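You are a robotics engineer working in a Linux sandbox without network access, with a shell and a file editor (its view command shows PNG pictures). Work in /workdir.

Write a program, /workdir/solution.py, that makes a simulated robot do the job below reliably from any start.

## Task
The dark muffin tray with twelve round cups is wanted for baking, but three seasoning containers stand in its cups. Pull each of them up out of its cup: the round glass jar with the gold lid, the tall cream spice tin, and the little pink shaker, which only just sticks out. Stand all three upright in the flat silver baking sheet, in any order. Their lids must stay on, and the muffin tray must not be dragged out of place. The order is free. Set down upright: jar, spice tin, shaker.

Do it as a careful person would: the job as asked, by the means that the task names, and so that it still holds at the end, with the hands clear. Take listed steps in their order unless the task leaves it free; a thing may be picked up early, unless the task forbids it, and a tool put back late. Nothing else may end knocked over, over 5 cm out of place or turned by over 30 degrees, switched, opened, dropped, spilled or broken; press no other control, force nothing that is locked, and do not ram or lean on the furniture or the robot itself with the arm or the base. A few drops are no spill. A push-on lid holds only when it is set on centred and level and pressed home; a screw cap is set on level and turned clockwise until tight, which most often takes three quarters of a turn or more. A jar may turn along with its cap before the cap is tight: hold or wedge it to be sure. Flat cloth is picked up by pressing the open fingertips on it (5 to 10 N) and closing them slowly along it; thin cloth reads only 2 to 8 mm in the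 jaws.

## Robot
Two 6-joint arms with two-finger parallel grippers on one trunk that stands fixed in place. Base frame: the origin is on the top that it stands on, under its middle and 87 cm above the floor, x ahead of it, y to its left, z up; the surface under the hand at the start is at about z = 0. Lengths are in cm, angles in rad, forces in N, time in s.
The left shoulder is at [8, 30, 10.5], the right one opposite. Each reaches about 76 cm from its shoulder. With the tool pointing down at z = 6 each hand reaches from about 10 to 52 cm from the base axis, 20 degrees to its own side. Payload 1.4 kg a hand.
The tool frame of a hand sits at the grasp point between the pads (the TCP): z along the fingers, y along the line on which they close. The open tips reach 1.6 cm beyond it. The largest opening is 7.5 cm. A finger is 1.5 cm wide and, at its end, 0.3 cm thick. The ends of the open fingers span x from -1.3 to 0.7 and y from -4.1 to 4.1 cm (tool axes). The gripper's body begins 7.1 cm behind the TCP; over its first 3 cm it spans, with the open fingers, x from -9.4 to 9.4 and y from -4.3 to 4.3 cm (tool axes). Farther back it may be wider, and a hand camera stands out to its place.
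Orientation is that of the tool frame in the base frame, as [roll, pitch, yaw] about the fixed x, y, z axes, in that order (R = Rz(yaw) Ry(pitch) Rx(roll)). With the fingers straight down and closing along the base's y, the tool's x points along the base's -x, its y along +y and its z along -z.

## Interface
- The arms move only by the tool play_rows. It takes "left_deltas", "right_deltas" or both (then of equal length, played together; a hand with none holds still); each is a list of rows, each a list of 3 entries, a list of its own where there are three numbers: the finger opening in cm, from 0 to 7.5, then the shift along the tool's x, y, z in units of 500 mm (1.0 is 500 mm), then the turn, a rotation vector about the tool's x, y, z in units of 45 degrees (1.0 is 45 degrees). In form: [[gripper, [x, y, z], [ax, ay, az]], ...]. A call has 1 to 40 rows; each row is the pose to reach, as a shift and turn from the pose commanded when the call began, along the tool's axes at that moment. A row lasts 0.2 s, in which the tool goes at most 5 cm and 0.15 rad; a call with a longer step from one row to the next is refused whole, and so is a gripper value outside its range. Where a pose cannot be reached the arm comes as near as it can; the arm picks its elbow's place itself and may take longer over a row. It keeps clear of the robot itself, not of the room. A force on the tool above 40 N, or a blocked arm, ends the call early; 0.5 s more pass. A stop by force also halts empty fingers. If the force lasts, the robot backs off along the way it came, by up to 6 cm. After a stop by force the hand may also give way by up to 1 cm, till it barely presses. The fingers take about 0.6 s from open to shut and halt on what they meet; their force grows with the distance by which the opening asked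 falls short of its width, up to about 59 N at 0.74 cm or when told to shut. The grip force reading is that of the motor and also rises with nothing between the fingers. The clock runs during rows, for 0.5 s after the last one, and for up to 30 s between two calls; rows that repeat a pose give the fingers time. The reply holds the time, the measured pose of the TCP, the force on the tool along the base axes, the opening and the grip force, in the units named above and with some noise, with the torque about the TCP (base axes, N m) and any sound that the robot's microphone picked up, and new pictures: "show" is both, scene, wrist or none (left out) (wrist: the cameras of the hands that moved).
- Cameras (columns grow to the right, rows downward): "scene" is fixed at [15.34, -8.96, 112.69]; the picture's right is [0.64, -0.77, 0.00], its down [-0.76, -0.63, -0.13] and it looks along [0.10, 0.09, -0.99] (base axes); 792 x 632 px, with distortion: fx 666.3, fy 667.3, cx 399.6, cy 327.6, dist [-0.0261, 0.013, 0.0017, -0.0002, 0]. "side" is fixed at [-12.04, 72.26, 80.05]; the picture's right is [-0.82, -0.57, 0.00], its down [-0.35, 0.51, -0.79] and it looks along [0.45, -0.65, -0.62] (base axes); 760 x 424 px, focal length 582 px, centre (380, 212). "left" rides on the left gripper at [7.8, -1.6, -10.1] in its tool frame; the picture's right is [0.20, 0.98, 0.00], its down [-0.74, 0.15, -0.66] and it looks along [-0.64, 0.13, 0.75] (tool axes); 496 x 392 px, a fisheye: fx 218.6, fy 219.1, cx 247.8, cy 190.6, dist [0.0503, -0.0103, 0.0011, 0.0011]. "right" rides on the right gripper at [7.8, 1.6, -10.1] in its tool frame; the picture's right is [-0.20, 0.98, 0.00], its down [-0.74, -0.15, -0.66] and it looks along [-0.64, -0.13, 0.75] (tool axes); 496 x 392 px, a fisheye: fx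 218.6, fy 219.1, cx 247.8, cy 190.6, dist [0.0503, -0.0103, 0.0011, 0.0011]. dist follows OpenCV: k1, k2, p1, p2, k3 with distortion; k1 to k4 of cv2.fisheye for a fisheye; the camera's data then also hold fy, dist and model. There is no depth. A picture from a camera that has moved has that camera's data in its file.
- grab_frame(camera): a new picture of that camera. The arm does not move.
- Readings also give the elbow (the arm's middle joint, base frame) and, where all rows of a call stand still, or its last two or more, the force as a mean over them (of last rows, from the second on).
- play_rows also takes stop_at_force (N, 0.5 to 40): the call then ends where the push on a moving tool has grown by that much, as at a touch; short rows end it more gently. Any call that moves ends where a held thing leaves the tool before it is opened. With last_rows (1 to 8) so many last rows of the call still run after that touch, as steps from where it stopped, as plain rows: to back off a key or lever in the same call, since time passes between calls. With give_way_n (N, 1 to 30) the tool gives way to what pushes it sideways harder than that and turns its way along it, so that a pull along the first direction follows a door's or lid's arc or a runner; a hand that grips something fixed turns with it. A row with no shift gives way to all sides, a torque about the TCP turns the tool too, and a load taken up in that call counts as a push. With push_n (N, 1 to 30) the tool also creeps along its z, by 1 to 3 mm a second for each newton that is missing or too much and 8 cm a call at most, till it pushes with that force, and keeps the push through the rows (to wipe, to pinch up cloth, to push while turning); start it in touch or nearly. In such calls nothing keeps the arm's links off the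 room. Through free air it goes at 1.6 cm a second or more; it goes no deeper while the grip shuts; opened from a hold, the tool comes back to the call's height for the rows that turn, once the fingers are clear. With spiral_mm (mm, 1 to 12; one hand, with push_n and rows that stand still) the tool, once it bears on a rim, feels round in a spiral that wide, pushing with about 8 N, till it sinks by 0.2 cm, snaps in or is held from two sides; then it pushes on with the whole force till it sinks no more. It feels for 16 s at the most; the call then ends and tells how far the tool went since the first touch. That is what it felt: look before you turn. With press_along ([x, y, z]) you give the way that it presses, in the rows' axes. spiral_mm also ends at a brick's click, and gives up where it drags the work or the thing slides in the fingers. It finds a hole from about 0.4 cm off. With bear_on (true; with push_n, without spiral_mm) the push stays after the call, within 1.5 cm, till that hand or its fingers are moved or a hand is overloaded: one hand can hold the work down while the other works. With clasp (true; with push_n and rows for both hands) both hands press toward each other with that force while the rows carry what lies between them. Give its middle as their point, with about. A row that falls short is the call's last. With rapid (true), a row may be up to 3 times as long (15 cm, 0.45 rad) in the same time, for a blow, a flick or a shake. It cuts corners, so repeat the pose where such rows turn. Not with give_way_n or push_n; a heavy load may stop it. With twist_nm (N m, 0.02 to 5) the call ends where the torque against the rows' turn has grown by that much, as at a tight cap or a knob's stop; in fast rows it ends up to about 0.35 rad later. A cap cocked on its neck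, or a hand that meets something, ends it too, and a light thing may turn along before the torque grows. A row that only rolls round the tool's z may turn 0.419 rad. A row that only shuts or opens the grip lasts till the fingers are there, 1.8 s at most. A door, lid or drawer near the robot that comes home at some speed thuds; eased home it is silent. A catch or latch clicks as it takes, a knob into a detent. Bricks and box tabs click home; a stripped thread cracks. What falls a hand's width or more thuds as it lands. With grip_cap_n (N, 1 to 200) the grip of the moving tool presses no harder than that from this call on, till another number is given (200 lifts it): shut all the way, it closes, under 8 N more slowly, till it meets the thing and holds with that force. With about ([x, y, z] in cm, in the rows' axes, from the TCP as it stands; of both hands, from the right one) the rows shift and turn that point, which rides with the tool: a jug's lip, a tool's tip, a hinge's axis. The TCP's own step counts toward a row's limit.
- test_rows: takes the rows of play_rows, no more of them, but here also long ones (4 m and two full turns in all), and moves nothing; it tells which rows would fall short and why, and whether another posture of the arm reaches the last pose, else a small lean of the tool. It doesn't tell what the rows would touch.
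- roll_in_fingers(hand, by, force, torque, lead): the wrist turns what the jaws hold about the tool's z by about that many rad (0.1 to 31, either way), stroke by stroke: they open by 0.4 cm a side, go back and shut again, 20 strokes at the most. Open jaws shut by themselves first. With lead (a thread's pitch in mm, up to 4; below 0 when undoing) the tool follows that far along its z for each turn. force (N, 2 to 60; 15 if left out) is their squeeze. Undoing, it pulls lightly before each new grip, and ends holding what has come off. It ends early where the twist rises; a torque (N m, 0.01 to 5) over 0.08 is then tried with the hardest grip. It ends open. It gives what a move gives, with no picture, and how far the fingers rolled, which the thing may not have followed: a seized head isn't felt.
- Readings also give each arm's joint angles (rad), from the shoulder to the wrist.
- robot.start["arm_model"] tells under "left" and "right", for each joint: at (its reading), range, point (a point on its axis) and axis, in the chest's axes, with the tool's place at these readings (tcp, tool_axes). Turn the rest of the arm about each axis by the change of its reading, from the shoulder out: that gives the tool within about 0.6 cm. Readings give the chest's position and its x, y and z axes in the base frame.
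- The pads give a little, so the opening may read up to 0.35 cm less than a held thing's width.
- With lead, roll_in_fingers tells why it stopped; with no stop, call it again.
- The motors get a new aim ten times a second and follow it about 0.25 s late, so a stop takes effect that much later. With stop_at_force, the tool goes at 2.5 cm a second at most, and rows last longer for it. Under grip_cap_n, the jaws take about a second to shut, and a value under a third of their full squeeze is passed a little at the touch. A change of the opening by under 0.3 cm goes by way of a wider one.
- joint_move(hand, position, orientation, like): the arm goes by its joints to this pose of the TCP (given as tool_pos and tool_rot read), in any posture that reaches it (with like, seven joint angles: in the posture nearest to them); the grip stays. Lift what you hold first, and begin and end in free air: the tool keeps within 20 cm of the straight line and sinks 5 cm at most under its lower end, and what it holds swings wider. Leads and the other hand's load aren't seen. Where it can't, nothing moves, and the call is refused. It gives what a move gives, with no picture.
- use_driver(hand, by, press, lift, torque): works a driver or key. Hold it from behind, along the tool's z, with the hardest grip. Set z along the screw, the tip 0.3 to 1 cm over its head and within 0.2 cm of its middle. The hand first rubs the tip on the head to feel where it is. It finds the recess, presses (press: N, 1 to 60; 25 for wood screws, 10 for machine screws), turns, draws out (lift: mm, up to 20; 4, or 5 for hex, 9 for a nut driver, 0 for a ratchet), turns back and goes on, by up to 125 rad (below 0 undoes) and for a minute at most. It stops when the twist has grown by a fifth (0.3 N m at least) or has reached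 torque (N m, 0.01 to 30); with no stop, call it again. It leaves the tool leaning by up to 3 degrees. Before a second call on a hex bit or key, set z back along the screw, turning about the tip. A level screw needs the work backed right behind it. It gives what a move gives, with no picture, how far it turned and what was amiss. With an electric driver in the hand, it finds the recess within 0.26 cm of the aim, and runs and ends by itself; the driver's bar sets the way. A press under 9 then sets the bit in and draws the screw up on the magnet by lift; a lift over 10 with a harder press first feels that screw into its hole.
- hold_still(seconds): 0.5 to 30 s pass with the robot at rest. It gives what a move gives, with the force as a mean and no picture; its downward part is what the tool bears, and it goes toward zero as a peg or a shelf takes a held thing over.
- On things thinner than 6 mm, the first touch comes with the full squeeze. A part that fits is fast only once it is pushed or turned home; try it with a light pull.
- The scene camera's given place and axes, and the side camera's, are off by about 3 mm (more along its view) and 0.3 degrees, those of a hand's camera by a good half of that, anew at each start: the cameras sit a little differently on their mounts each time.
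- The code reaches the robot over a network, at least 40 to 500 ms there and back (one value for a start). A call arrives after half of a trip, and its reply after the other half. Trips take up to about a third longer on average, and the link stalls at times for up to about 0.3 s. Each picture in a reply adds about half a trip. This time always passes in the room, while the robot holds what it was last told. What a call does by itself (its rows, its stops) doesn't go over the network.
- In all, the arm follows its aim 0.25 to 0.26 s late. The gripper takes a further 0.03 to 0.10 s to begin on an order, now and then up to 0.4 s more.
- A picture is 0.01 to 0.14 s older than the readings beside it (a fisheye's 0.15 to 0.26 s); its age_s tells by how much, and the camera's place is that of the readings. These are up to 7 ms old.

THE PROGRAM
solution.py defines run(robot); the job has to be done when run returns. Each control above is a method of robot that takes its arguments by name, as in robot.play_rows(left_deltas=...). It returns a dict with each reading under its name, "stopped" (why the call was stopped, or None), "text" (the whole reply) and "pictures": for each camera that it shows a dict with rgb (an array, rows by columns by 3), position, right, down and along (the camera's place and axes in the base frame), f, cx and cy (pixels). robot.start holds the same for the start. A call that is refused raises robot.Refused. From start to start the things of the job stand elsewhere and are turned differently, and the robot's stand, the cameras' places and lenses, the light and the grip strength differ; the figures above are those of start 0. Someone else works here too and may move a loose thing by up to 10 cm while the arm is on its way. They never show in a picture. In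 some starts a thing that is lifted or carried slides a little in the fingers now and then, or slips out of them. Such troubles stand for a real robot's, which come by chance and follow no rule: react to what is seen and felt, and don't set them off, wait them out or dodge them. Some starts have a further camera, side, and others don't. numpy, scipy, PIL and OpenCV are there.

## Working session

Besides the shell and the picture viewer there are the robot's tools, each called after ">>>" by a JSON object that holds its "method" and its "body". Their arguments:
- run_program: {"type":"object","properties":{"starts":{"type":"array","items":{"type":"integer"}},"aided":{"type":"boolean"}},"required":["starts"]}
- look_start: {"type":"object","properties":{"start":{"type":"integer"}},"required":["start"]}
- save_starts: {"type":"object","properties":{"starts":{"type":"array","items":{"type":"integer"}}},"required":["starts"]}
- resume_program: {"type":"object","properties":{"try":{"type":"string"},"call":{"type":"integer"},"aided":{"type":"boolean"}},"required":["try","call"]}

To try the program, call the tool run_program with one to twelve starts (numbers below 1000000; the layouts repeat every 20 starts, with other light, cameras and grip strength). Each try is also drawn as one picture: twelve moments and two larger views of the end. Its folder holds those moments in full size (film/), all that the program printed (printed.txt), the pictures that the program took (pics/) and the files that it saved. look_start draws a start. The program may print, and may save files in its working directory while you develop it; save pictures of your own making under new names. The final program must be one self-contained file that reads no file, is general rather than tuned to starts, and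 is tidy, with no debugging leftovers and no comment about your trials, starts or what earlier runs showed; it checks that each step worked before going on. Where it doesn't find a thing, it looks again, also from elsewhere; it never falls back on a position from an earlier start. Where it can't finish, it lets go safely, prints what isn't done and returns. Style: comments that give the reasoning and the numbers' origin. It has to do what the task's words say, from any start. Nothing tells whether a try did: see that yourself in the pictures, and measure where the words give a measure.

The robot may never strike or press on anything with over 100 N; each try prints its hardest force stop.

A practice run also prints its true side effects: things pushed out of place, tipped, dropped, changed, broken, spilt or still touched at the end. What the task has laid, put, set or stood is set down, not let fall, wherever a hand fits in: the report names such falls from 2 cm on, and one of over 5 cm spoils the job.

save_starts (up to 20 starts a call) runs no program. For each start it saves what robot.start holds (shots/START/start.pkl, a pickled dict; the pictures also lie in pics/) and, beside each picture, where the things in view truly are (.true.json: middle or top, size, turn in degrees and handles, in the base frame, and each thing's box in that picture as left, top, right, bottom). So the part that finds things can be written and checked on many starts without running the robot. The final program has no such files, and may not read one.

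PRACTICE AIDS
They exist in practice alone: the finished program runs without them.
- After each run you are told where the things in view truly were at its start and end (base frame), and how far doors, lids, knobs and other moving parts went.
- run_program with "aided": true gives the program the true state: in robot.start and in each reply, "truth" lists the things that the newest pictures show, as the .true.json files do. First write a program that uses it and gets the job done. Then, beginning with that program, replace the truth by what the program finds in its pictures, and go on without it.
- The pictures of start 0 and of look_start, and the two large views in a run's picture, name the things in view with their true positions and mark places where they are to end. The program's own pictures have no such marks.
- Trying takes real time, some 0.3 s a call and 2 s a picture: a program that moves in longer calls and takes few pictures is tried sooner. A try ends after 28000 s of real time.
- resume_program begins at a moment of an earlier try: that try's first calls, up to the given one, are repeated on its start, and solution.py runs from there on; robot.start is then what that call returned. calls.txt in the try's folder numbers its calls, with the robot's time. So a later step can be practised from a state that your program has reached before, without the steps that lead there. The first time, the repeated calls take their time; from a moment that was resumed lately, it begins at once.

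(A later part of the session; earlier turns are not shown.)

View /workdir/v/m0.png

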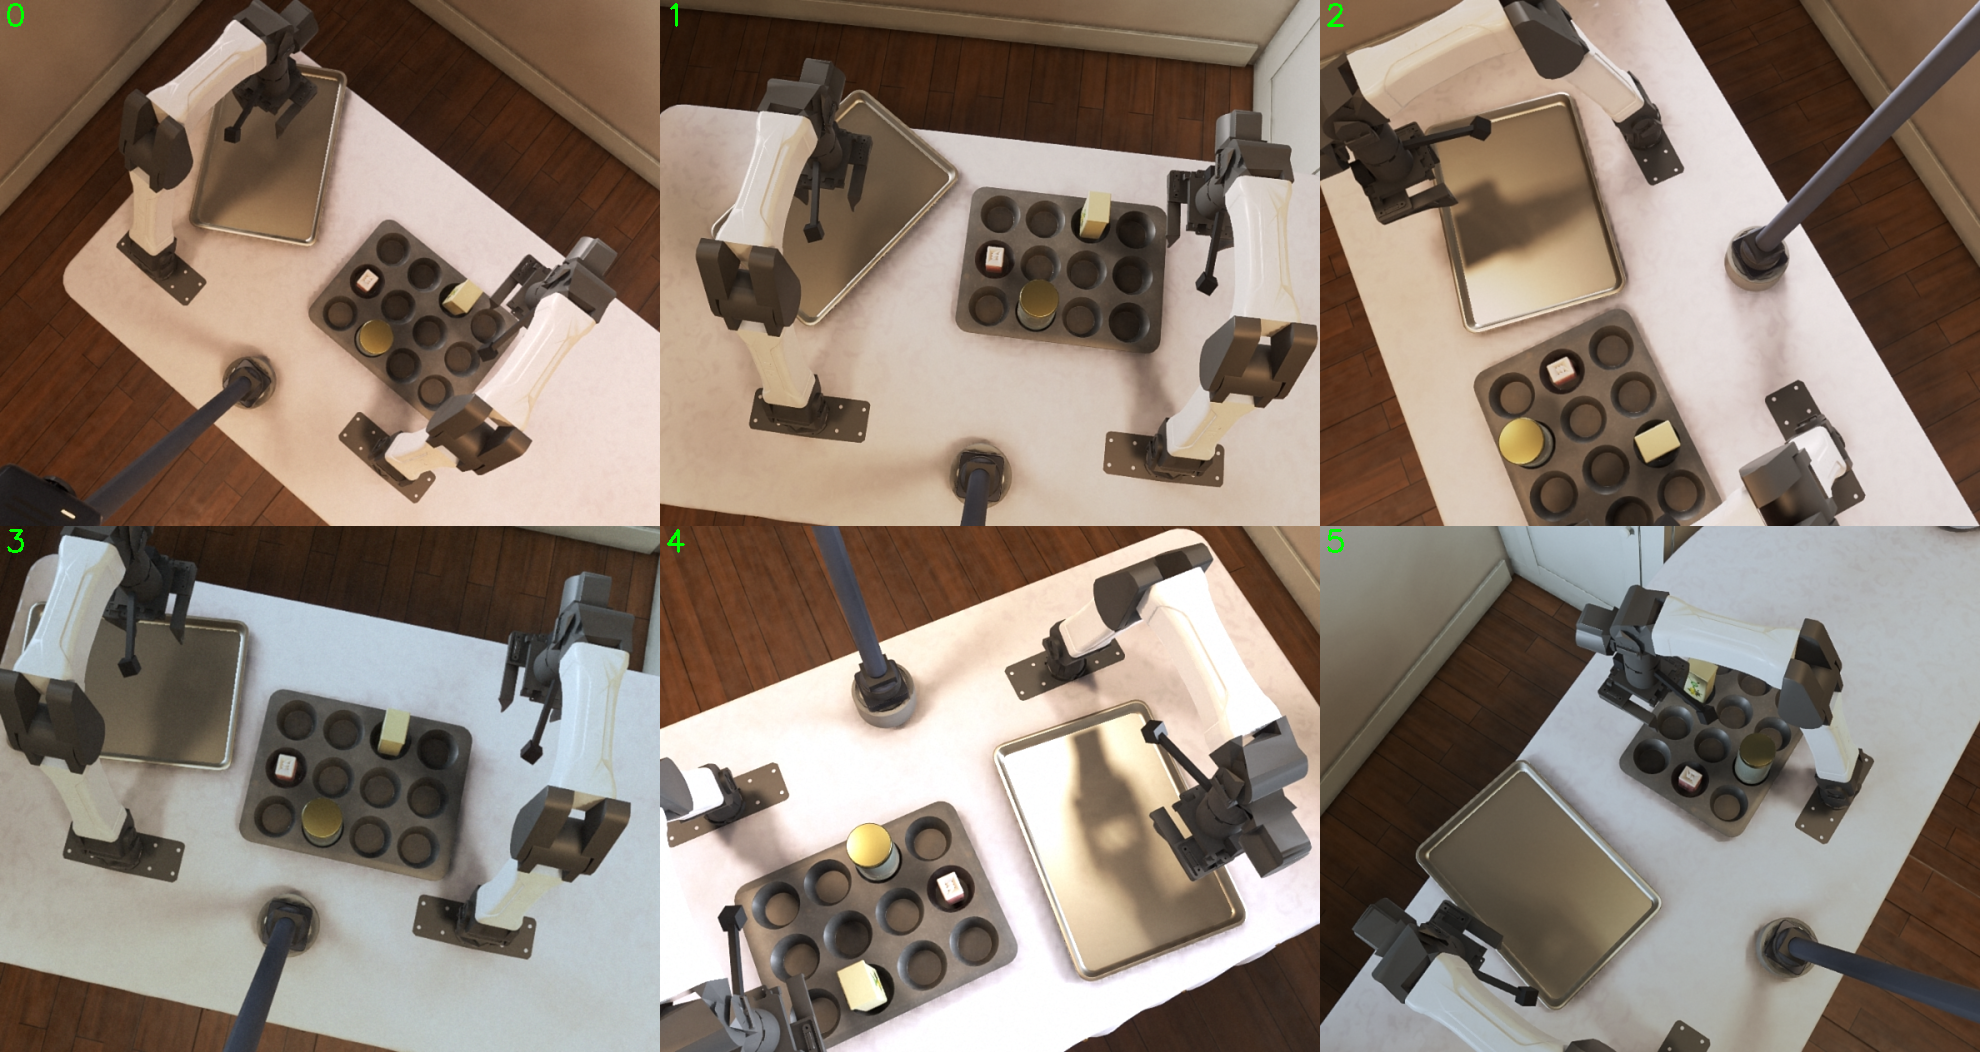

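View /workdir/v/m6.png

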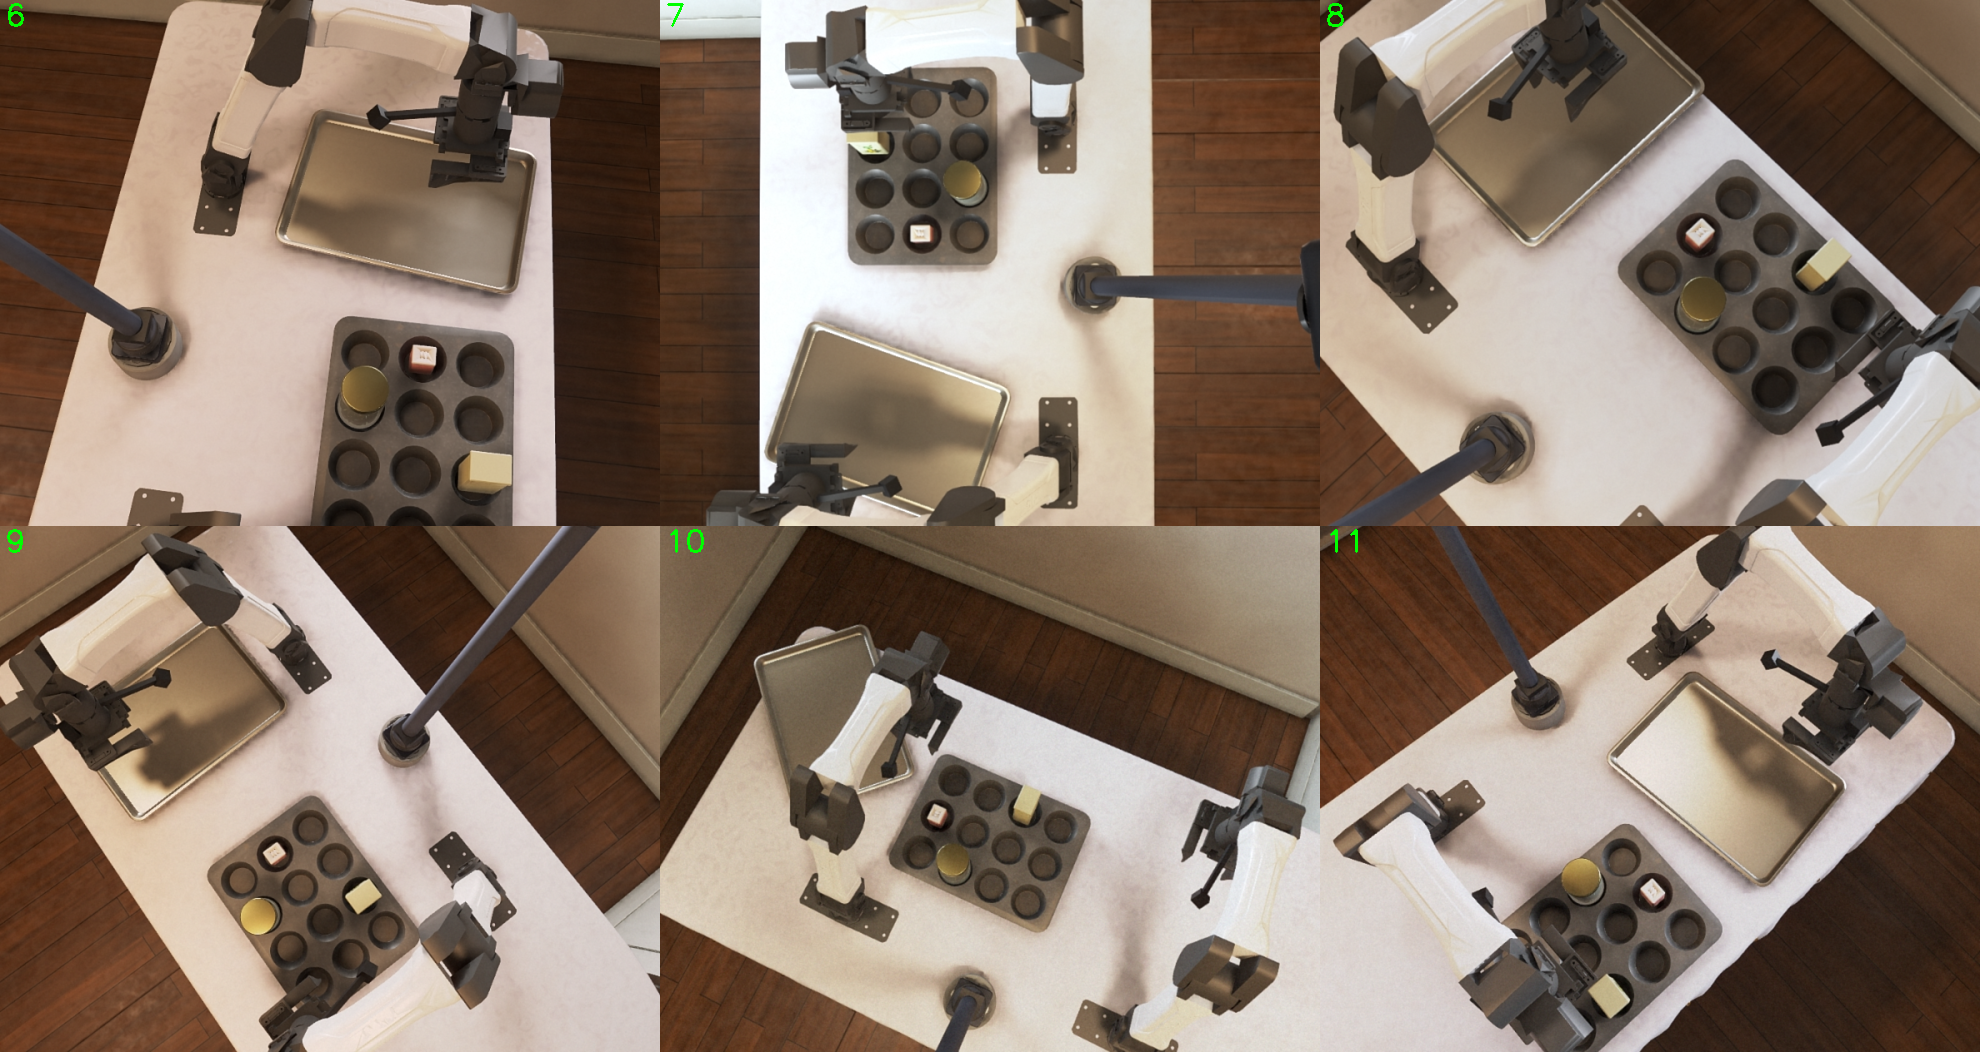

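View /workdir/v/m12.png

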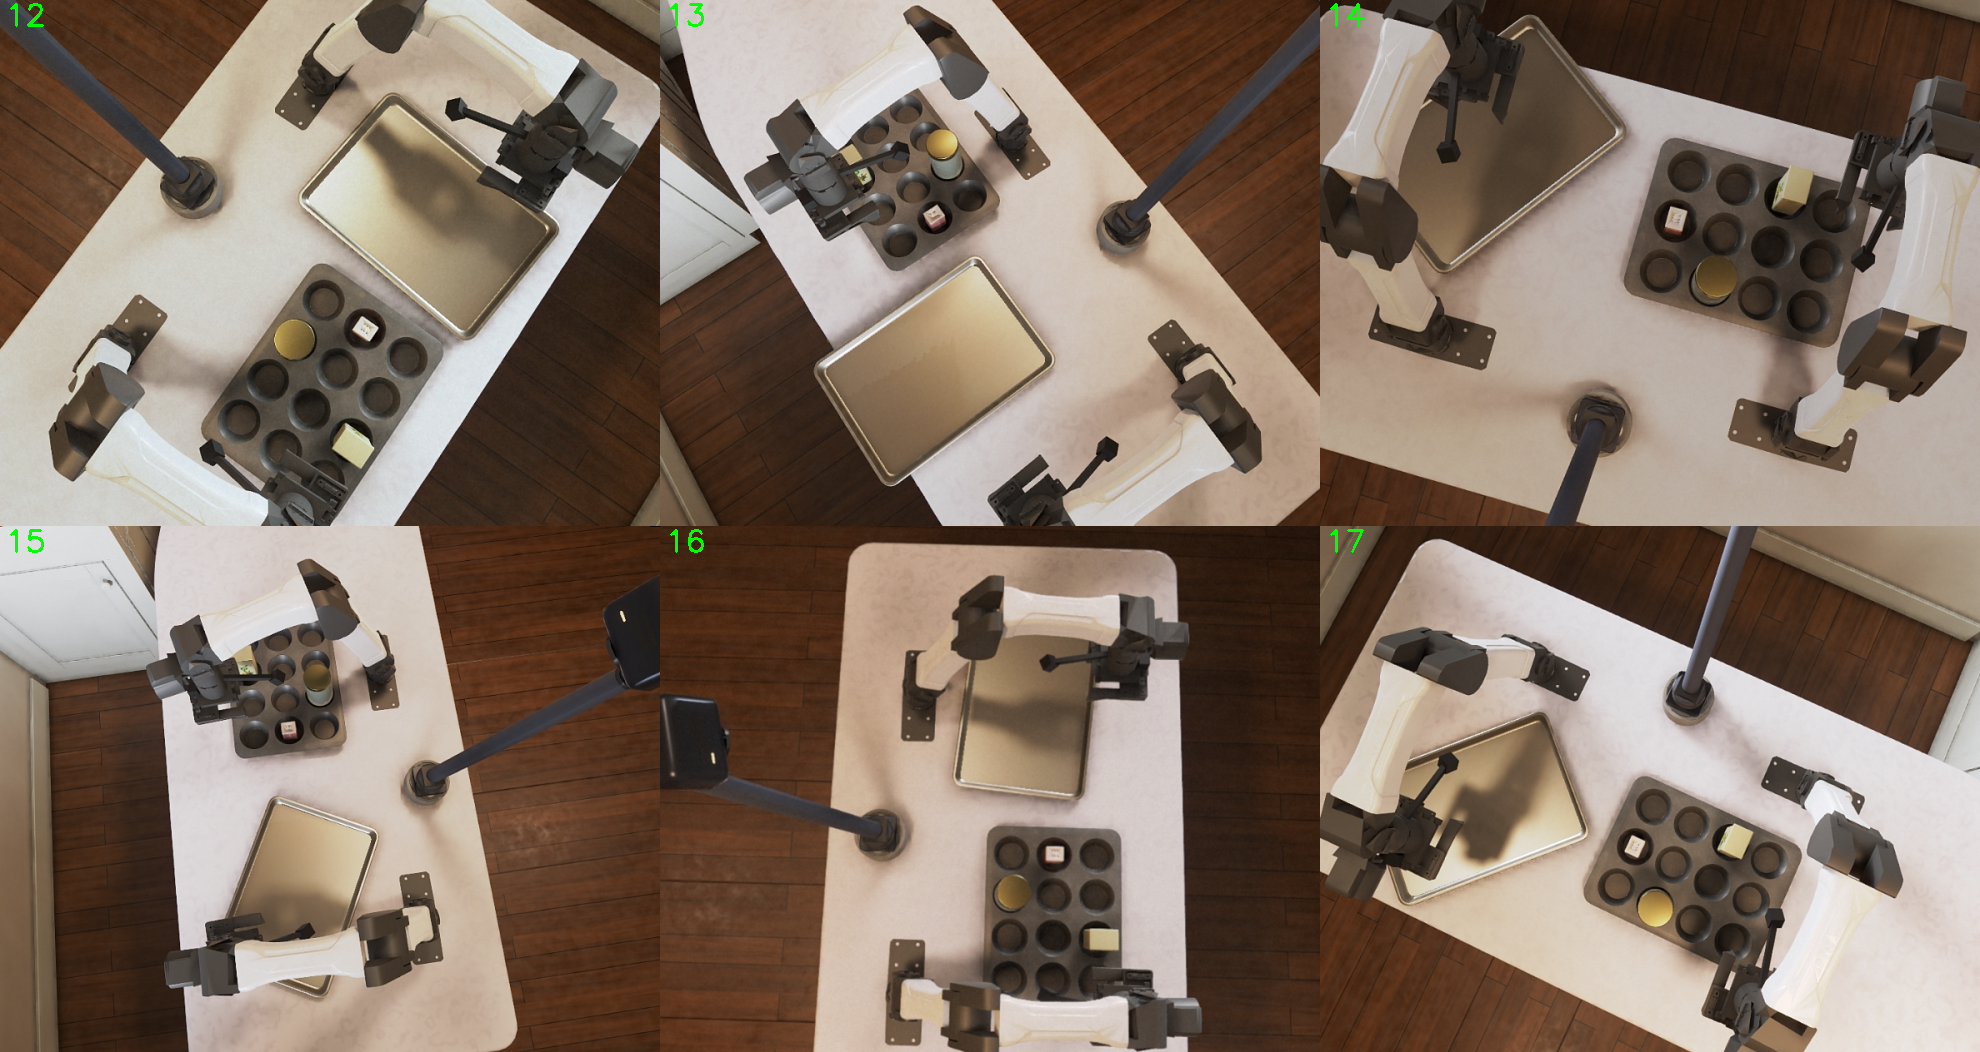

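```bash
cd /workdir; cat > cam.py <<'E'
import numpy as np, cv2, pickle, json, glob
def load(i): return pickle.load(open(f'/workdir/shots/{i}/start.pkl','rb'))
def truth(i):
    T={}
    for f in sorted(glob.glob(f'/workdir/shots/{i}/pics/*.true.json')):
        for t in json.load(open(f))['things']: T.setdefault(t['name'],t)
    return T
def proj(p,X):
    X=np.atleast_2d(np.asarray(X,float))-np.asarray(p['position'])
    x,y,z=X@np.asarray(p['right']),X@np.asarray(p['down']),X@np.asarray(p['along'])
    m=p.get('model'); d=p.get('dist')
    if m=='fisheye':
        r=np.hypot(x,y); th=np.arctan2(r,z); t2=th*th
        s=th*(1+t2*(d[0]+t2*(d[1]+t2*(d[2]+t2*d[3]))))/np.maximum(r,1e-9)
        u,v=x*s,y*s
    else:
        u,v=x/z,y/z
        if d is not None:
            r2=u*u+v*v; k=1+r2*(d[0]+r2*(d[1]+r2*d[4]))
            u,v=u*k+2*d[2]*u*v+d[3]*(r2+2*u*u), v*k+d[2]*(r2+2*v*v)+2*d[3]*u*v
    return np.stack([p['f']*u+p['cx'],p.get('fy',p['f'])*v+p['cy']],-1)
E
python3 -c "
from cam import *
ims=[]
for i in [1,2,6,7,11,12]:
    s=load(i);T=truth(i);p=s['pictures']['side']
    c=proj(p,np.array(T['muffin tin']['centre'])+[0,0,3])[0]
    d=np.linalg.norm(p['position']-T['muffin tin']['centre']); w=p['f']*40/d
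    M=np.array([[660/w,0,330-c[0]*660/w],[0,660/w,260-c[1]*660/w]])
    ims.append(cv2.warpAffine(p['rgb'][:,:,::-1],M,(660,520),flags=cv2.INTER_CUBIC))
cv2.imwrite('v/a.png',np.vstack([np.hstack(ims[:3]),np.hstack(ims[3:])]))
ims=[]
for i,c in [(5,'right'),(7,'right'),(13,'right'),(11,'right'),(2,'left'),(19,'right')]:
    s=load(i);p=s['pictures'][c]; print(p['f'],p['cx'],p['cy'],p['rgb'].shape,p['position'],p['along'])
    ims.append(cv2.resize(p['rgb'][:,:,::-1],(660,522),interpolation=cv2.INTER_CUBIC))
cv2.imwrite('v/b.png',np.vstack([np.hstack(ims[:3]),np.hstack(ims[3:])]))
"
```

```text
218.6 247.8 190.6 (392, 496, 3) [ 31.06 -20.29  23.1 ] [ 0.6481 -0.1243 -0.7513]
218.6 247.8 190.6 (392, 496, 3) [ 22.79 -28.2   23.2 ] [ 0.6386 -0.1329 -0.758 ]
218.6 247.8 190.6 (392, 496, 3) [ 31.93 -28.1   23.18] [ 0.6403 -0.1332 -0.7565]
218.6 247.8 190.6 (392, 496, 3) [ 31.99 -28.12  23.08] [ 0.6477 -0.1341 -0.7499]
218.6 247.8 190.6 (392, 496, 3) [32.04 28.14 23.46] [ 0.6446  0.1342 -0.7527]
218.6 247.8 190.6 (392, 496, 3) [ 23.07 -28.16  23.1 ] [ 0.6438 -0.1342 -0.7533]
```

View /workdir/v/a.png

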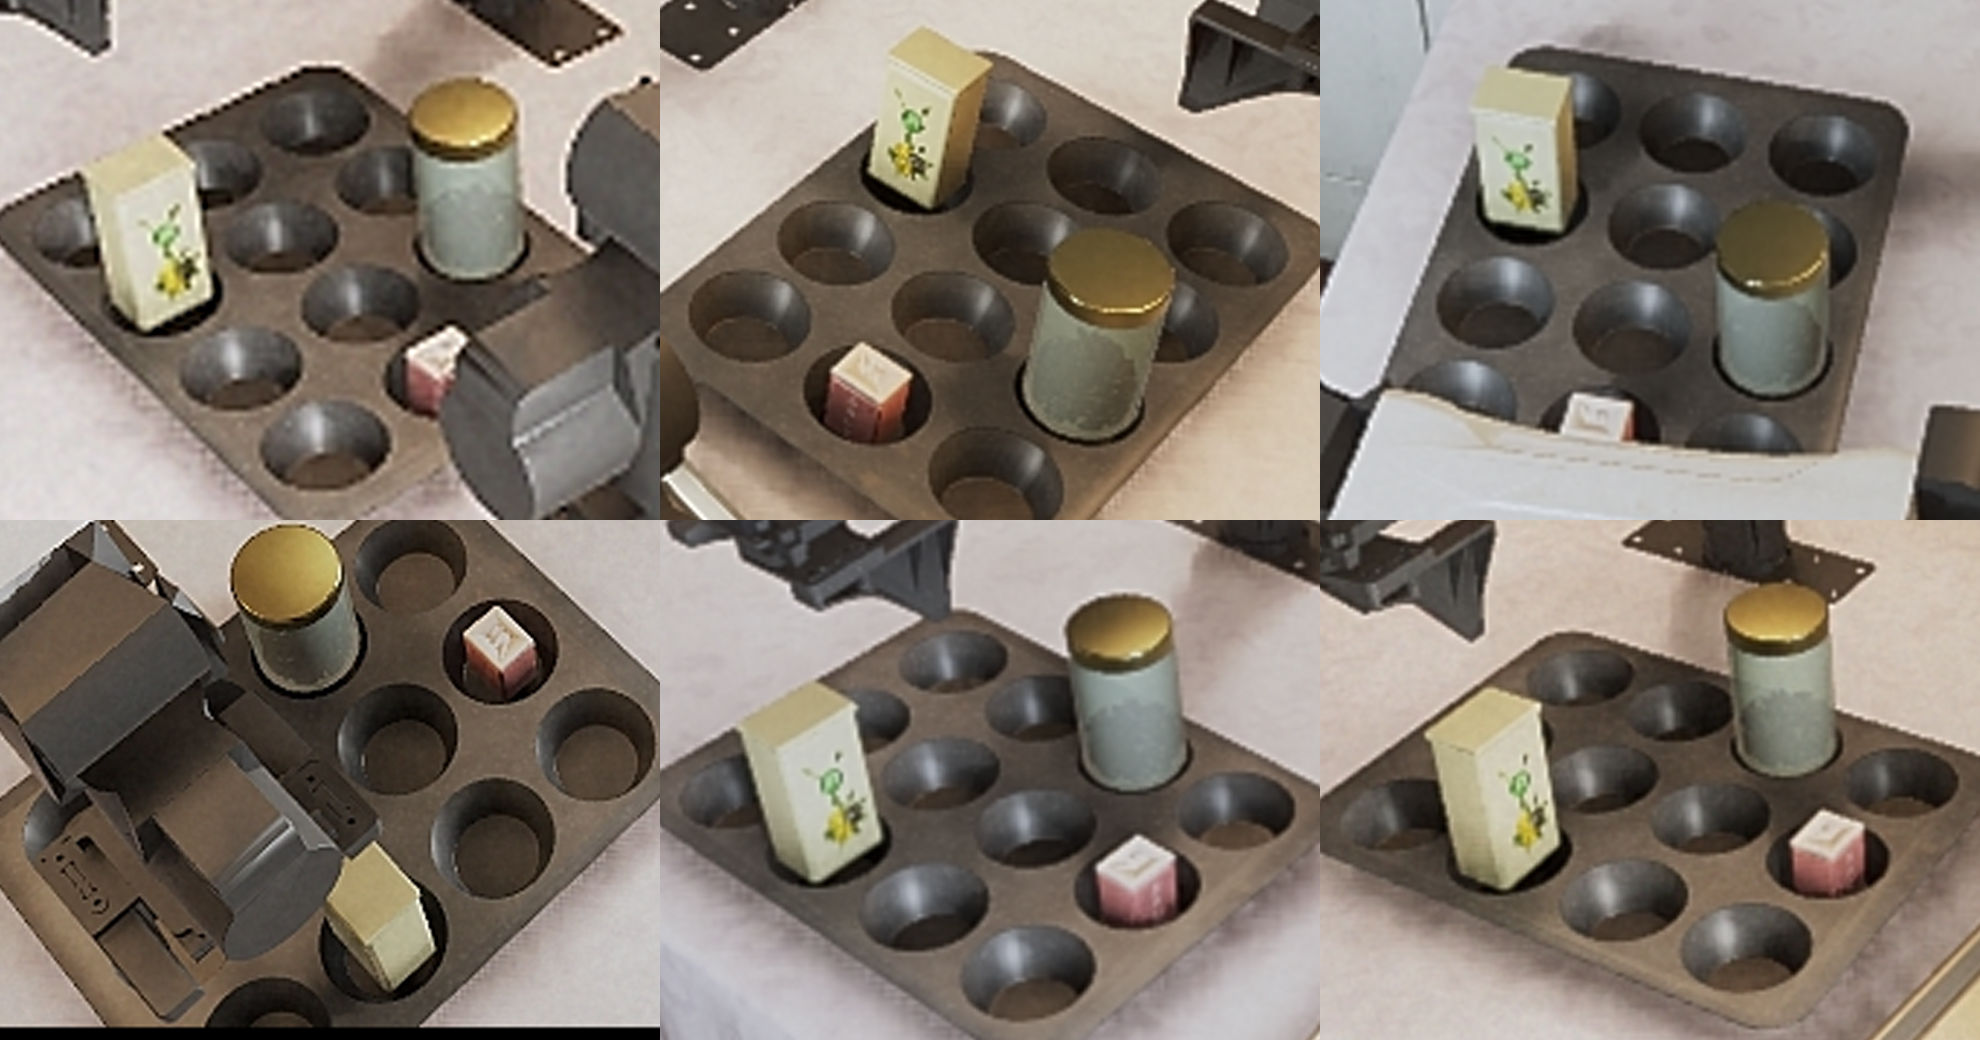

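View /workdir/v/b.png

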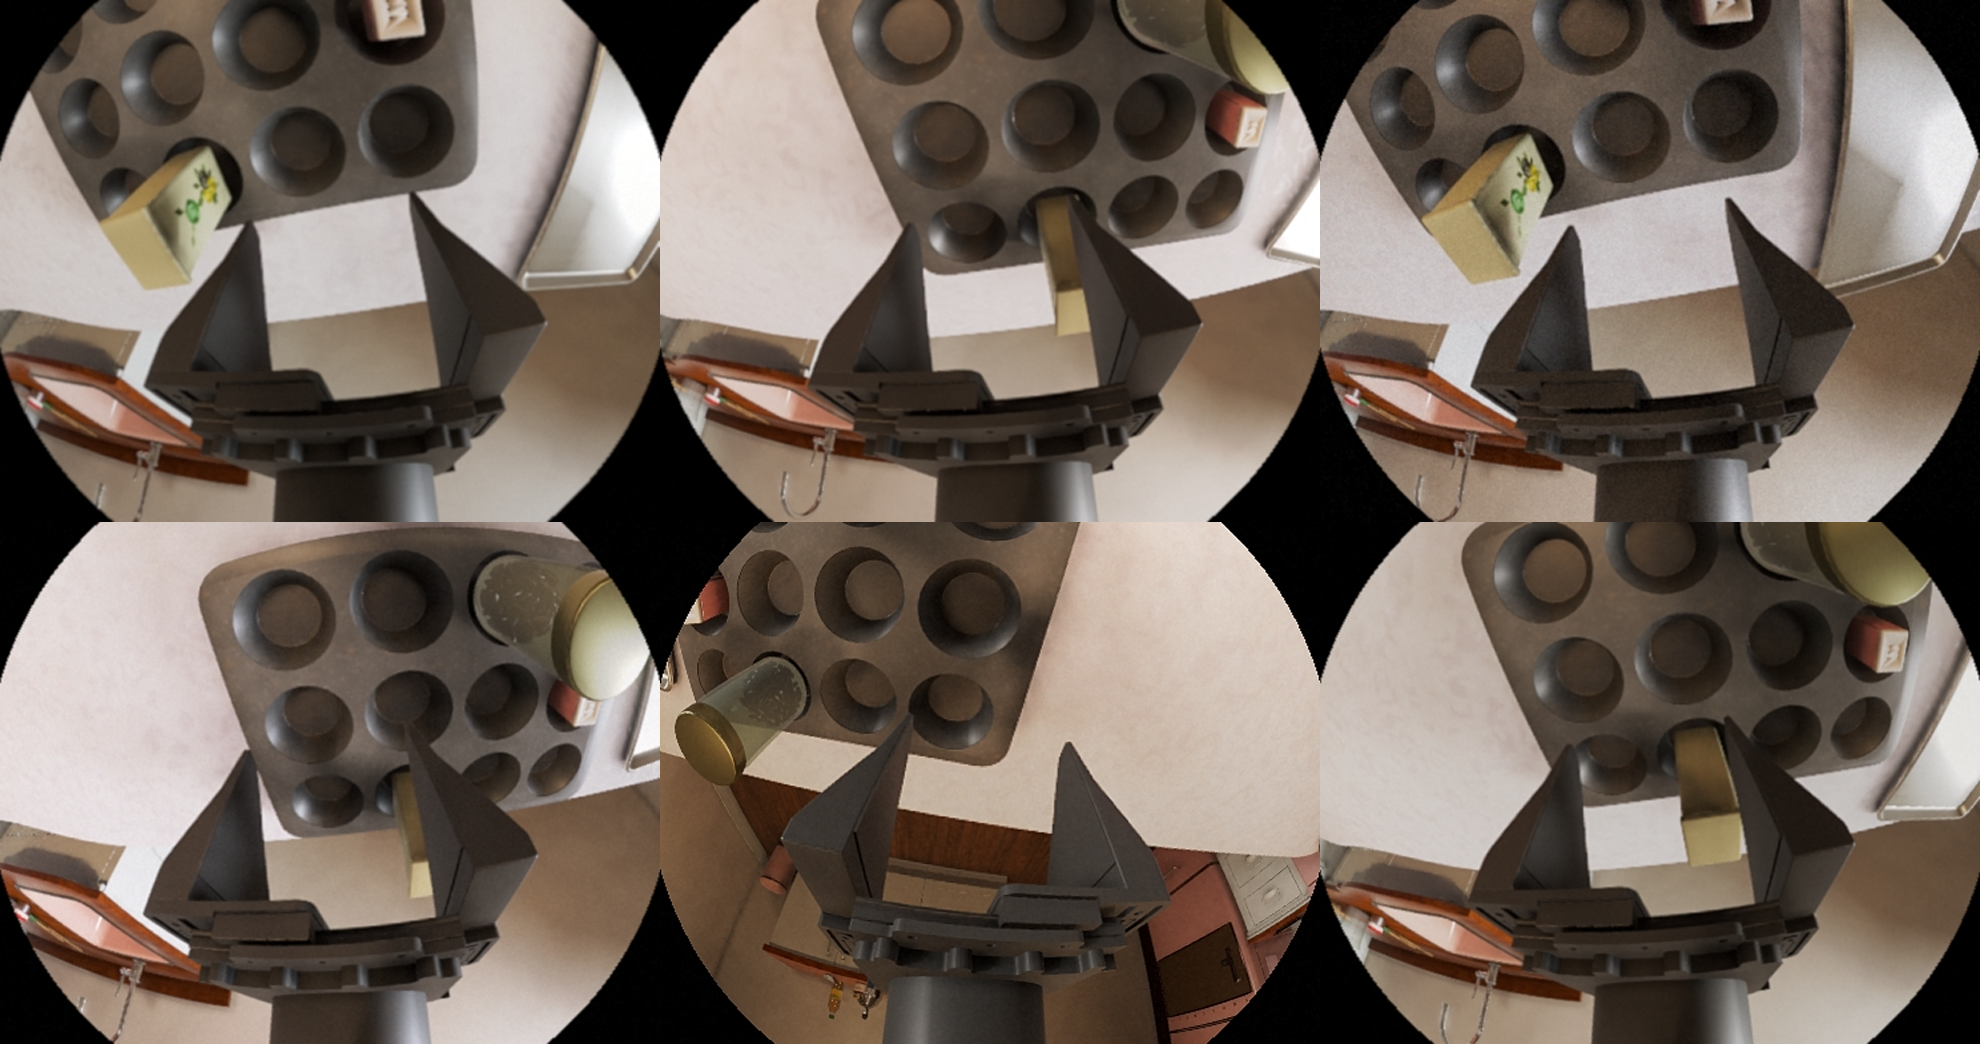

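```bash
cd /workdir; cat > kin.py <<'E'
import numpy as np
from scipy.spatial.transform import Rotation as Rot
def tool_axes(heading, tilt):
    """heading: azimuth the fingers lean toward; tilt from straight down."""
    heading, tilt = np.broadcast_arrays(np.asarray(heading,float), np.asarray(tilt,float))
    ch, sh, ct, st = np.cos(heading), np.sin(heading), np.cos(tilt), np.sin(tilt)
    x = np.stack([-ct*ch, -ct*sh, -st], -1)
    y = np.stack([-sh, ch, 0*ch], -1)
    z = np.stack([st*ch, st*sh, -ct], -1)
    return np.stack([x, y, z], -1)
class Kin:
    def __init__(s, model, chest):
        pt=np.array(model['point'])+chest; ax=np.array(model['axis']); at=model['at']
        s.base=pt[0,:2]; s.sh=np.array([np.linalg.norm(pt[1,:2]-s.base),pt[1,2]])
        s.L1=np.linalg.norm(pt[3]-pt[1]); s.L2=np.linalg.norm(pt[4]-pt[3])
        cross=pt[6]+ax[6]*((pt[5]-pt[6])@ax[6])
        s.L3=np.linalg.norm(cross-pt[4])
        s.off=np.array(model['tool_axes'])@(cross-np.array(model['tcp'])-chest)
        fore=pt[4]-pt[3]
        s.crank=at[1]+at[3]-np.arctan2(np.hypot(*fore[:2]),fore[2])
        s.rng=np.array(model['range'])[[1,3,4,5,6]]
    def ik(s,p,R):
        C=p+R@s.off
        psi=np.arctan2(C[...,1]-s.base[1],C[...,0]-s.base[0])
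        er=np.stack([np.cos(psi),np.sin(psi),0*psi],-1); n=np.stack([-np.sin(psi),np.cos(psi),0*psi],-1)
        z=R[...,2]; x=R[...,0]
        wy=np.arcsin(np.clip((z*n).sum(-1),-1,1))
        al=np.arctan2((z*er).sum(-1),z[...,2])%(2*np.pi)
        r=np.hypot(C[...,0]-s.base[0],C[...,1]-s.base[1])-s.L3*np.sin(al)-s.sh[0]
        h=C[...,2]-s.L3*np.cos(al)-s.sh[1]
        D=np.hypot(r,h)
        bend=np.arccos(np.clip((D*D-s.L1**2-s.L2**2)/(2*s.L1*s.L2),-1,1))
        q2=np.arctan2(r,h)-np.arctan2(s.L2*np.sin(bend),s.L1+s.L2*np.cos(bend))
        q4=bend+s.crank; q5=al-q2-q4
        d=er*np.sin(al)[...,None]+np.array([0,0,1.])*np.cos(al)[...,None]
        x0=np.cross(n,d); roll=np.arctan2((x*np.cross(z,x0)).sum(-1),(x*x0).sum(-1))
        q=np.stack([q2,q4,q5,wy+np.pi/2,roll],-1)
        margin=np.minimum(q-s.rng[:,0],s.rng[:,1]-q).min(-1)
        return psi,q,margin,s.L1+s.L2-D
E
python3 -c "
from kin import *; from cam import *
s=load(0)
for h in ['left','right']:
    k=Kin(s['arm_model'][h],np.array(s['chest position'])); print(vars(k))
    print(k.ik(np.array(s[h+'_tool_pos']),Rot.from_euler('xyz',s[h+'_tool_rot']).as_matrix()),s[h+'_joint angles'])
r=np.arange(5,80,.5)
for tilt in [0,15,25,35,45,55,65]:
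    out=[]
    for z in [4,8,12,16,20,26]:
        p=np.stack([6+r,-30+0*r,z+0*r],-1)
        psi,q,m,sl=k.ik(p,tool_axes(0*r,np.radians(tilt)))
        ok=(m>0.08)&(sl>1.0)&(abs(psi)<1)
        out.append('z%d:%s'%(z,(r[ok].min(),r[ok].max()) if ok.any() else None))
    print(tilt,' '.join(out).replace('np.float64',''))
for i in range(20):
    T=truth(i); sh=T['baking tray']; a=np.radians(sh['yaw'])
    g=np.array([[u,v] for u in np.linspace(-13,13,27) for v in np.linspace(-7,7,15)])@np.array([[np.cos(a),np.sin(a)],[-np.sin(a),np.cos(a)]])+sh['centre'][:2]
    o=[]
    for h,b in [('L',np.array([6,30])),('R',np.array([6,-30]))]:
        o.append(h+' '+' '.join('%s %.0f'%(n[:3],np.linalg.norm(np.array(T[n]['centre'][:2])-b)) for n in ['clove jar','flowered spice tin','salt shaker'])+' sheet %.0f'%np.linalg.norm(g-b,axis=1).min())
    print(i,' | '.join(o))
"
```

```text
{'base': array([ 6.02, 30.01]), 'sh': array([ 2.000025, 10.5     ]), 'L1': np.float64(26.405732332203936), 'L2': np.float64(25.21630623227756), 'L3': np.float64(7.3985003939292735), 'off': array([-4.39485798e+00, -2.84046682e-03, -1.66313231e+01]), 'crank': np.float64(0.2399024460741832), 'rng': array([[-1.53589,  2.05949],
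       [ 0.03491,  3.05433],
       [-1.53589,  1.53589],
       [ 0.03491,  3.10669],
       [-2.05949,  2.05949]])}
(np.float64(-0.0042997486377070295), array([ 0.42951118,  1.3453909 ,  1.35964666,  1.56525909, -0.00789233]), np.float64(0.1762433404688244), np.float64(7.68275773175656)) [0.003, 0.429, 0.0, 1.346, 1.36, 1.566, 0.007]
{'base': array([  6.02, -29.99]), 'sh': array([ 2.000025, 10.5     ]), 'L1': np.float64(26.402808562726808), 'L2': np.float64(25.22196265162567), 'L3': np.float64(7.401300450872147), 'off': array([-4.40152834e+00,  5.76850003e-03, -1.66288615e+01]), 'crank': np.float64(0.240102515110459), 'rng': array([[-1.53589,  2.05949],
       [ 0.03491,  3.05433],
       [-1.53589,  1.53589],
       [ 0.03491,  3.10669],
       [-2.05949,  2.05949]])}
(np.float64(0.0037672711839794363), array([0.43065283, 1.27524205, 1.43666394, 1.57539622, 0.00736   ]), np.float64(0.09922606237291665), np.float64(6.757794224052077)) [0.003, 0.433, 0.0, 1.272, 1.438, 1.566, 0.009]
0 z4:((5.0), (44.5)) z8:((5.0), (41.5)) z12:((9.0), (36.5)) z16:((22.0), (23.5)) z20:None z26:None
15 z4:((5.0), (51.0)) z8:((5.0), (49.5)) z12:((7.0), (47.5)) z16:((11.0), (44.0)) z20:((17.5), (37.5)) z26:None
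25 z4:((5.0), (55.5)) z8:((5.0), (54.0)) z12:((6.0), (52.0)) z16:((8.5), (49.5)) z20:((12.0), (46.0)) z26:((24.0), (35.5))
35 z4:((8.0), (60.0)) z8:((6.0), (58.5)) z12:((6.0), (56.5)) z16:((7.0), (54.5)) z20:((9.5), (51.5)) z26:((15.0), (45.5))
45 z4:((13.0), (64.5)) z8:((10.5), (63.0)) z12:((9.0), (61.5)) z16:((9.0), (59.5)) z20:((9.0), (56.5)) z26:((10.5), (51.5))
55 z4:((17.0), (68.5)) z8:((15.5), (67.5)) z12:((13.0), (66.0)) z16:((11.5), (64.0)) z20:((11.5), (62.0)) z26:((11.5), (57.5))
65 z4:((29.5), (71.5)) z8:((19.5), (71.0)) z12:((18.0), (70.0)) z16:((15.0), (68.5)) z20:((13.5), (66.5)) z26:((13.5), (62.5))
0 L clo 46 flo 60 sal 43 sheet 18 | R clo 23 flo 34 sal 35 sheet 53
1 L clo 42 flo 58 sal 41 sheet 23 | R clo 32 flo 42 sal 44 sheet 65
2 L clo 42 flo 24 sal 40 sheet 47 | R clo 56 flo 54 sal 44 sheet 17
3 L clo 34 flo 48 sal 31 sheet 21 | R clo 30 flo 34 sal 41 sheet 57
4 L clo 45 flo 61 sal 43 sheet 17 | R clo 27 flo 38 sal 39 sheet 50
5 L clo 57 flo 70 sal 52 sheet 27 | R clo 17 flo 32 sal 28 sheet 46
6 L clo 45 flo 61 sal 45 sheet 18 | R clo 36 flo 46 sal 47 sheet 57
7 L clo 50 flo 64 sal 46 sheet 18 | R clo 20 flo 33 sal 32 sheet 55
8 L clo 46 flo 63 sal 46 sheet 23 | R clo 37 flo 48 sal 49 sheet 59
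9 L clo 41 flo 22 sal 39 sheet 57 | R clo 54 flo 53 sal 43 sheet 14
10 L clo 23 flo 41 sal 26 sheet 28 | R clo 46 flo 48 sal 57 sheet 75
11 L clo 54 flo 71 sal 53 sheet 17 | R clo 32 flo 46 sal 43 sheet 43
12 L clo 48 flo 64 sal 46 sheet 18 | R clo 31 flo 42 sal 42 sheet 47
13 L clo 63 flo 76 sal 58 sheet 35 | R clo 16 flo 34 sal 25 sheet 36
14 L clo 45 flo 61 sal 43 sheet 18 | R clo 27 flo 38 sal 39 sheet 61
15 L clo 57 flo 71 sal 53 sheet 21 | R clo 17 flo 32 sal 27 sheet 44
16 L clo 46 flo 61 sal 43 sheet 16 | R clo 28 flo 38 sal 39 sheet 49
17 L clo 38 flo 20 sal 36 sheet 52 | R clo 52 flo 52 sal 41 sheet 17
18 L clo 47 flo 63 sal 45 sheet 18 | R clo 30 flo 41 sal 41 sheet 53
19 L clo 52 flo 66 sal 48 sheet 24 | R clo 19 flo 32 sal 31 sheet 47
```

```bash
cd /workdir; cat kin.py > solution.py; cat >> solution.py <<'E'
import pickle, os
def run(robot):
    log=[]
    def pose(r,h): return np.array(r[h+'_tool_pos']), Rot.from_euler('xyz',r[h+'_tool_rot']).as_matrix()
    last=[robot.start]
    def go(h,p1,R1,op=7.5,step=3.0,**kw):
        p0,R0=pose(last[0],h)
        dp=R0.T@(np.array(p1)-p0); dr=Rot.from_matrix(R0.T@R1).as_rotvec()
        n=int(max(np.linalg.norm(dp)/step,np.linalg.norm(dr)/0.12,0))+1
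        rows=[[op,(dp*(i+1)/n/50).tolist(),(dr*(i+1)/n/(np.pi/4)).tolist()] for i in range(n)]
        r=robot.play_rows(**{h+'_deltas':rows},**kw); last[0]=r
        p,R=pose(r,h)
        print('go',h,np.round(p1,2),'err',np.round(p-p1,2),np.round(np.degrees(Rot.from_matrix(R@R1.T).as_rotvec()),2),'F',r[h+'_contact_force'],'t',r['clock'],r['stopped'])
        return r
    print(os.getcwd(), [a for a in dir(robot) if not a.startswith('_')])
    r=go('right',[36,-30,24],tool_axes(0,np.radians(45)))
    print(r['text']); print({k:v for k,v in r.items() if k not in('text','pictures')})
    go('left',[36,30,24],tool_axes(0,np.radians(45)))
    # hand seen from the side by the other hand's camera
    go('right',[48,-2,26],tool_axes(0,np.radians(60)))
    go('left',[40,18,25],tool_axes(np.radians(-90),np.radians(50)))
    r=go('left',[40,18,25],tool_axes(np.radians(-90),np.radians(50)),show='both'); log.append(r)
    print(r['text']); print(list(r['pictures']))
    r=robot.grab_frame(camera='right'); print(r['text']); print(list(r)); log.append(r)
    r=robot.grab_frame(camera='side'); log.append(r)
    r=robot.test_rows(right_deltas=[[7.5,[0,0,0.2],[0,0,0]],[7.5,[0,0,0.9],[0,0,0]]]); print(r)
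    go('left',[36,30,24],tool_axes(0,np.radians(45)))
    go('right',[36,-30,24],tool_axes(0,np.radians(45)))
    go('left',[12,58,24],tool_axes(np.radians(80),np.radians(45)))
    r=go('right',[12,-58,24],tool_axes(np.radians(-80),np.radians(45)),show='scene'); log.append(r)
    print(list(r['pictures']))
    r=robot.joint_move(hand='right',position=[40,-30,22],orientation=Rot.from_matrix(tool_axes(0,np.radians(45))).as_euler('xyz').tolist()); print(r['text'])
    r=robot.hold_still(seconds=1); print(r['text'])
    pickle.dump(log,open('log.pkl','wb'))
E
```

```text
(no output)
```

>>> {"method": "run_program", "body": {"starts": [0], "aided": true}}

```text
start 0: the program ran to its end; ended at 28 s after 14 calls; force stops 0; side effects: none; picture: runs/002_start0/film.png
truly, at the start (base frame, cm): clove jar middle [21.8, -13.1, 7.9], turned 180.0 degrees; baking sheet top [39.0, 28.7, 0.4], turned 30.0 degrees; flowered spice tin middle [38.3, -21.1, 7.5], turned -180.0 degrees; salt shaker middle [30.0, -5.1, 2.5], turned 180.0 degrees; spice tin lid middle [38.3, -21.1, 12.4], turned -180.0 degrees; baking tray middle [39.0, 28.7, 0.9], turned 30.0 degrees; muffin tin middle [30.0, -17.1, 1.6], turned -90.0 degrees; clove jar lid middle [22.0, -13.1, 12.4], turned 180.0 degrees; salt shaker lid middle [30.0, -5.1, 4.9], turned 180.0 degrees
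truly, at the end (base frame, cm): clove jar middle [21.8, -13.1, 7.9], turned 180.0 degrees; baking sheet top [39.0, 28.7, 0.4], turned 30.0 degrees; flowered spice tin middle [38.3, -21.1, 7.5], turned -180.0 degrees; salt shaker middle [30.0, -5.1, 2.5], turned 180.0 degrees; spice tin lid middle [38.3, -21.1, 12.4], turned -180.0 degrees; clove jar lid middle [22.0, -13.1, 12.4], turned 180.0 degrees; muffin tin middle [30.0, -17.1, 1.6], turned -90.0 degrees; salt shaker lid middle [30.0, -5.1, 4.9], turned 180.0 degrees; baking tray middle [39.0, 28.7, 0.9], turned 30.0 degrees
.0, 1.8], 'yaw': 30.0, 'tilt': 0, 'foot_top_z': [0.0, 1.8]}, {'name': 'spice tin lid', 'centre': [38.3, -21.1, 12.4], 'size': [5.2, 3.7, 0.5], 'yaw': -180.0, 'tilt': 0, 'foot_top_z': [12.1, 12.6]}, {'name': 'salt shaker lid', 'centre': [30.0, -5.1, 4.9], 'size': [3.4, 2.8, 0.5], 'yaw': 180.0, 'tilt': 0, 'foot_top_z': [4.6, 5.1]}, {'name': 'clove jar lid', 'centre': [22.0, -13.1, 12.4], 'size': [6.2, 6.2, 1.2], 'yaw': 180.0, 'tilt': 3, 'foot_top_z': [11.7, 13.2]}, {'name': 'muffin tin', 'centre': [30.0, -17.1, 1.6], 'size': [35.0, 26.5, 3.3], 'yaw': -90.0, 'tilt': 0, 'foot_top_z': [0.0, 3.3]}], 'pictures': {}}
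go left [36 30 24] err [-0.64  0.03  0.12] [ 0.03  1.8  -0.59] F [1.0, 0.7, 1.0] t 15.4 None
go right [ 36 -30  24] err [ 0.28  0.09 -0.14] [ 0.14 -0.38 -0.58] F [2.2, 1.5, 1.4] t 18.2 None
go left [12 58 24] err [-0.1  -0.3  -0.14] [-0.39  0.22 -0.07] F [-1.0, 1.7, -0.9] t 21.6 None
go right [ 12 -58  24] err [-0.33  0.19  0.21] [0.45 0.81 0.7 ] F [-0.2, 1.6, -1.3] t 24.9 None
['scene']
clock: 26.7
left_tool_pos: [11.85, 57.72, 23.88]
left_tool_rot: [3.133, 0.779, -1.751]
left_contact_force: [-0.1, -0.7, -0.6]
left_ft_torque: [-0.05, -0.02, -0.02]
left_opening: 7.51
left_gripper_force: 0.0
left_joint angles: [-1.342, -0.421, 0.0, 1.847, 0.937, 1.613, 0.035]
left_elbow: [4.0, 21.41, 34.58]
right_tool_pos: [39.9, -29.91, 22.0]
right_tool_rot: [3.14, 0.783, -3.136]
right_contact_force: [0.3, -0.8, 2.4]
right_ft_torque: [0.02, 0.04, 0.04]
right_opening: 7.51
right_gripper_force: 0.1
right_joint angles: [0.002, -0.248, 0.0, 1.817, 0.787, 1.567, -0.002]
right_elbow: [1.5, -29.99, 36.1]
chest position: [0.02, 0.01, 10.5]
chest axes: [[1.0, 0.0001, 0.0], [-0.0001, 1.0, 0.0], [0.0, 0.0, 1.0]]
clock: 28.3
left_tool_pos: [11.86, 57.72, 23.89]
left_tool_rot: [3.133, 0.78, -1.751]
left_contact_force: [-0.9, -0.1, -0.2]
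left_mean force: [-0.48, -0.56, -0.96]
left_ft_torque: [0.0, -0.01, -0.03]
left_opening: 7.51
left_gripper_force: 0.1
left_joint angles: [-1.342, -0.421, 0.0, 1.847, 0.937, 1.613, 0.035]
left_elbow: [4.0, 21.41, 34.58]
right_tool_pos: [39.89, -29.91, 21.98]
right_tool_rot: [3.14, 0.783, -3.136]
right_contact_force: [-0.2, 0.0, 1.7]
right_mean force: [0.06, -0.14, 1.49]
right_ft_torque: [-0.01, 0.03, 0.03]
right_opening: 7.51
right_gripper_force: 0.1
right_joint angles: [0.002, -0.248, 0.0, 1.819, 0.787, 1.567, -0.002]
right_elbow: [1.5, -29.99, 36.1]
chest position: [0.02, 0.01, 10.5]
chest axes: [[1.0, 0.0, 0.0], [0.0, 1.0, 0.0], [0.0, 0.0, 1.0]]
```

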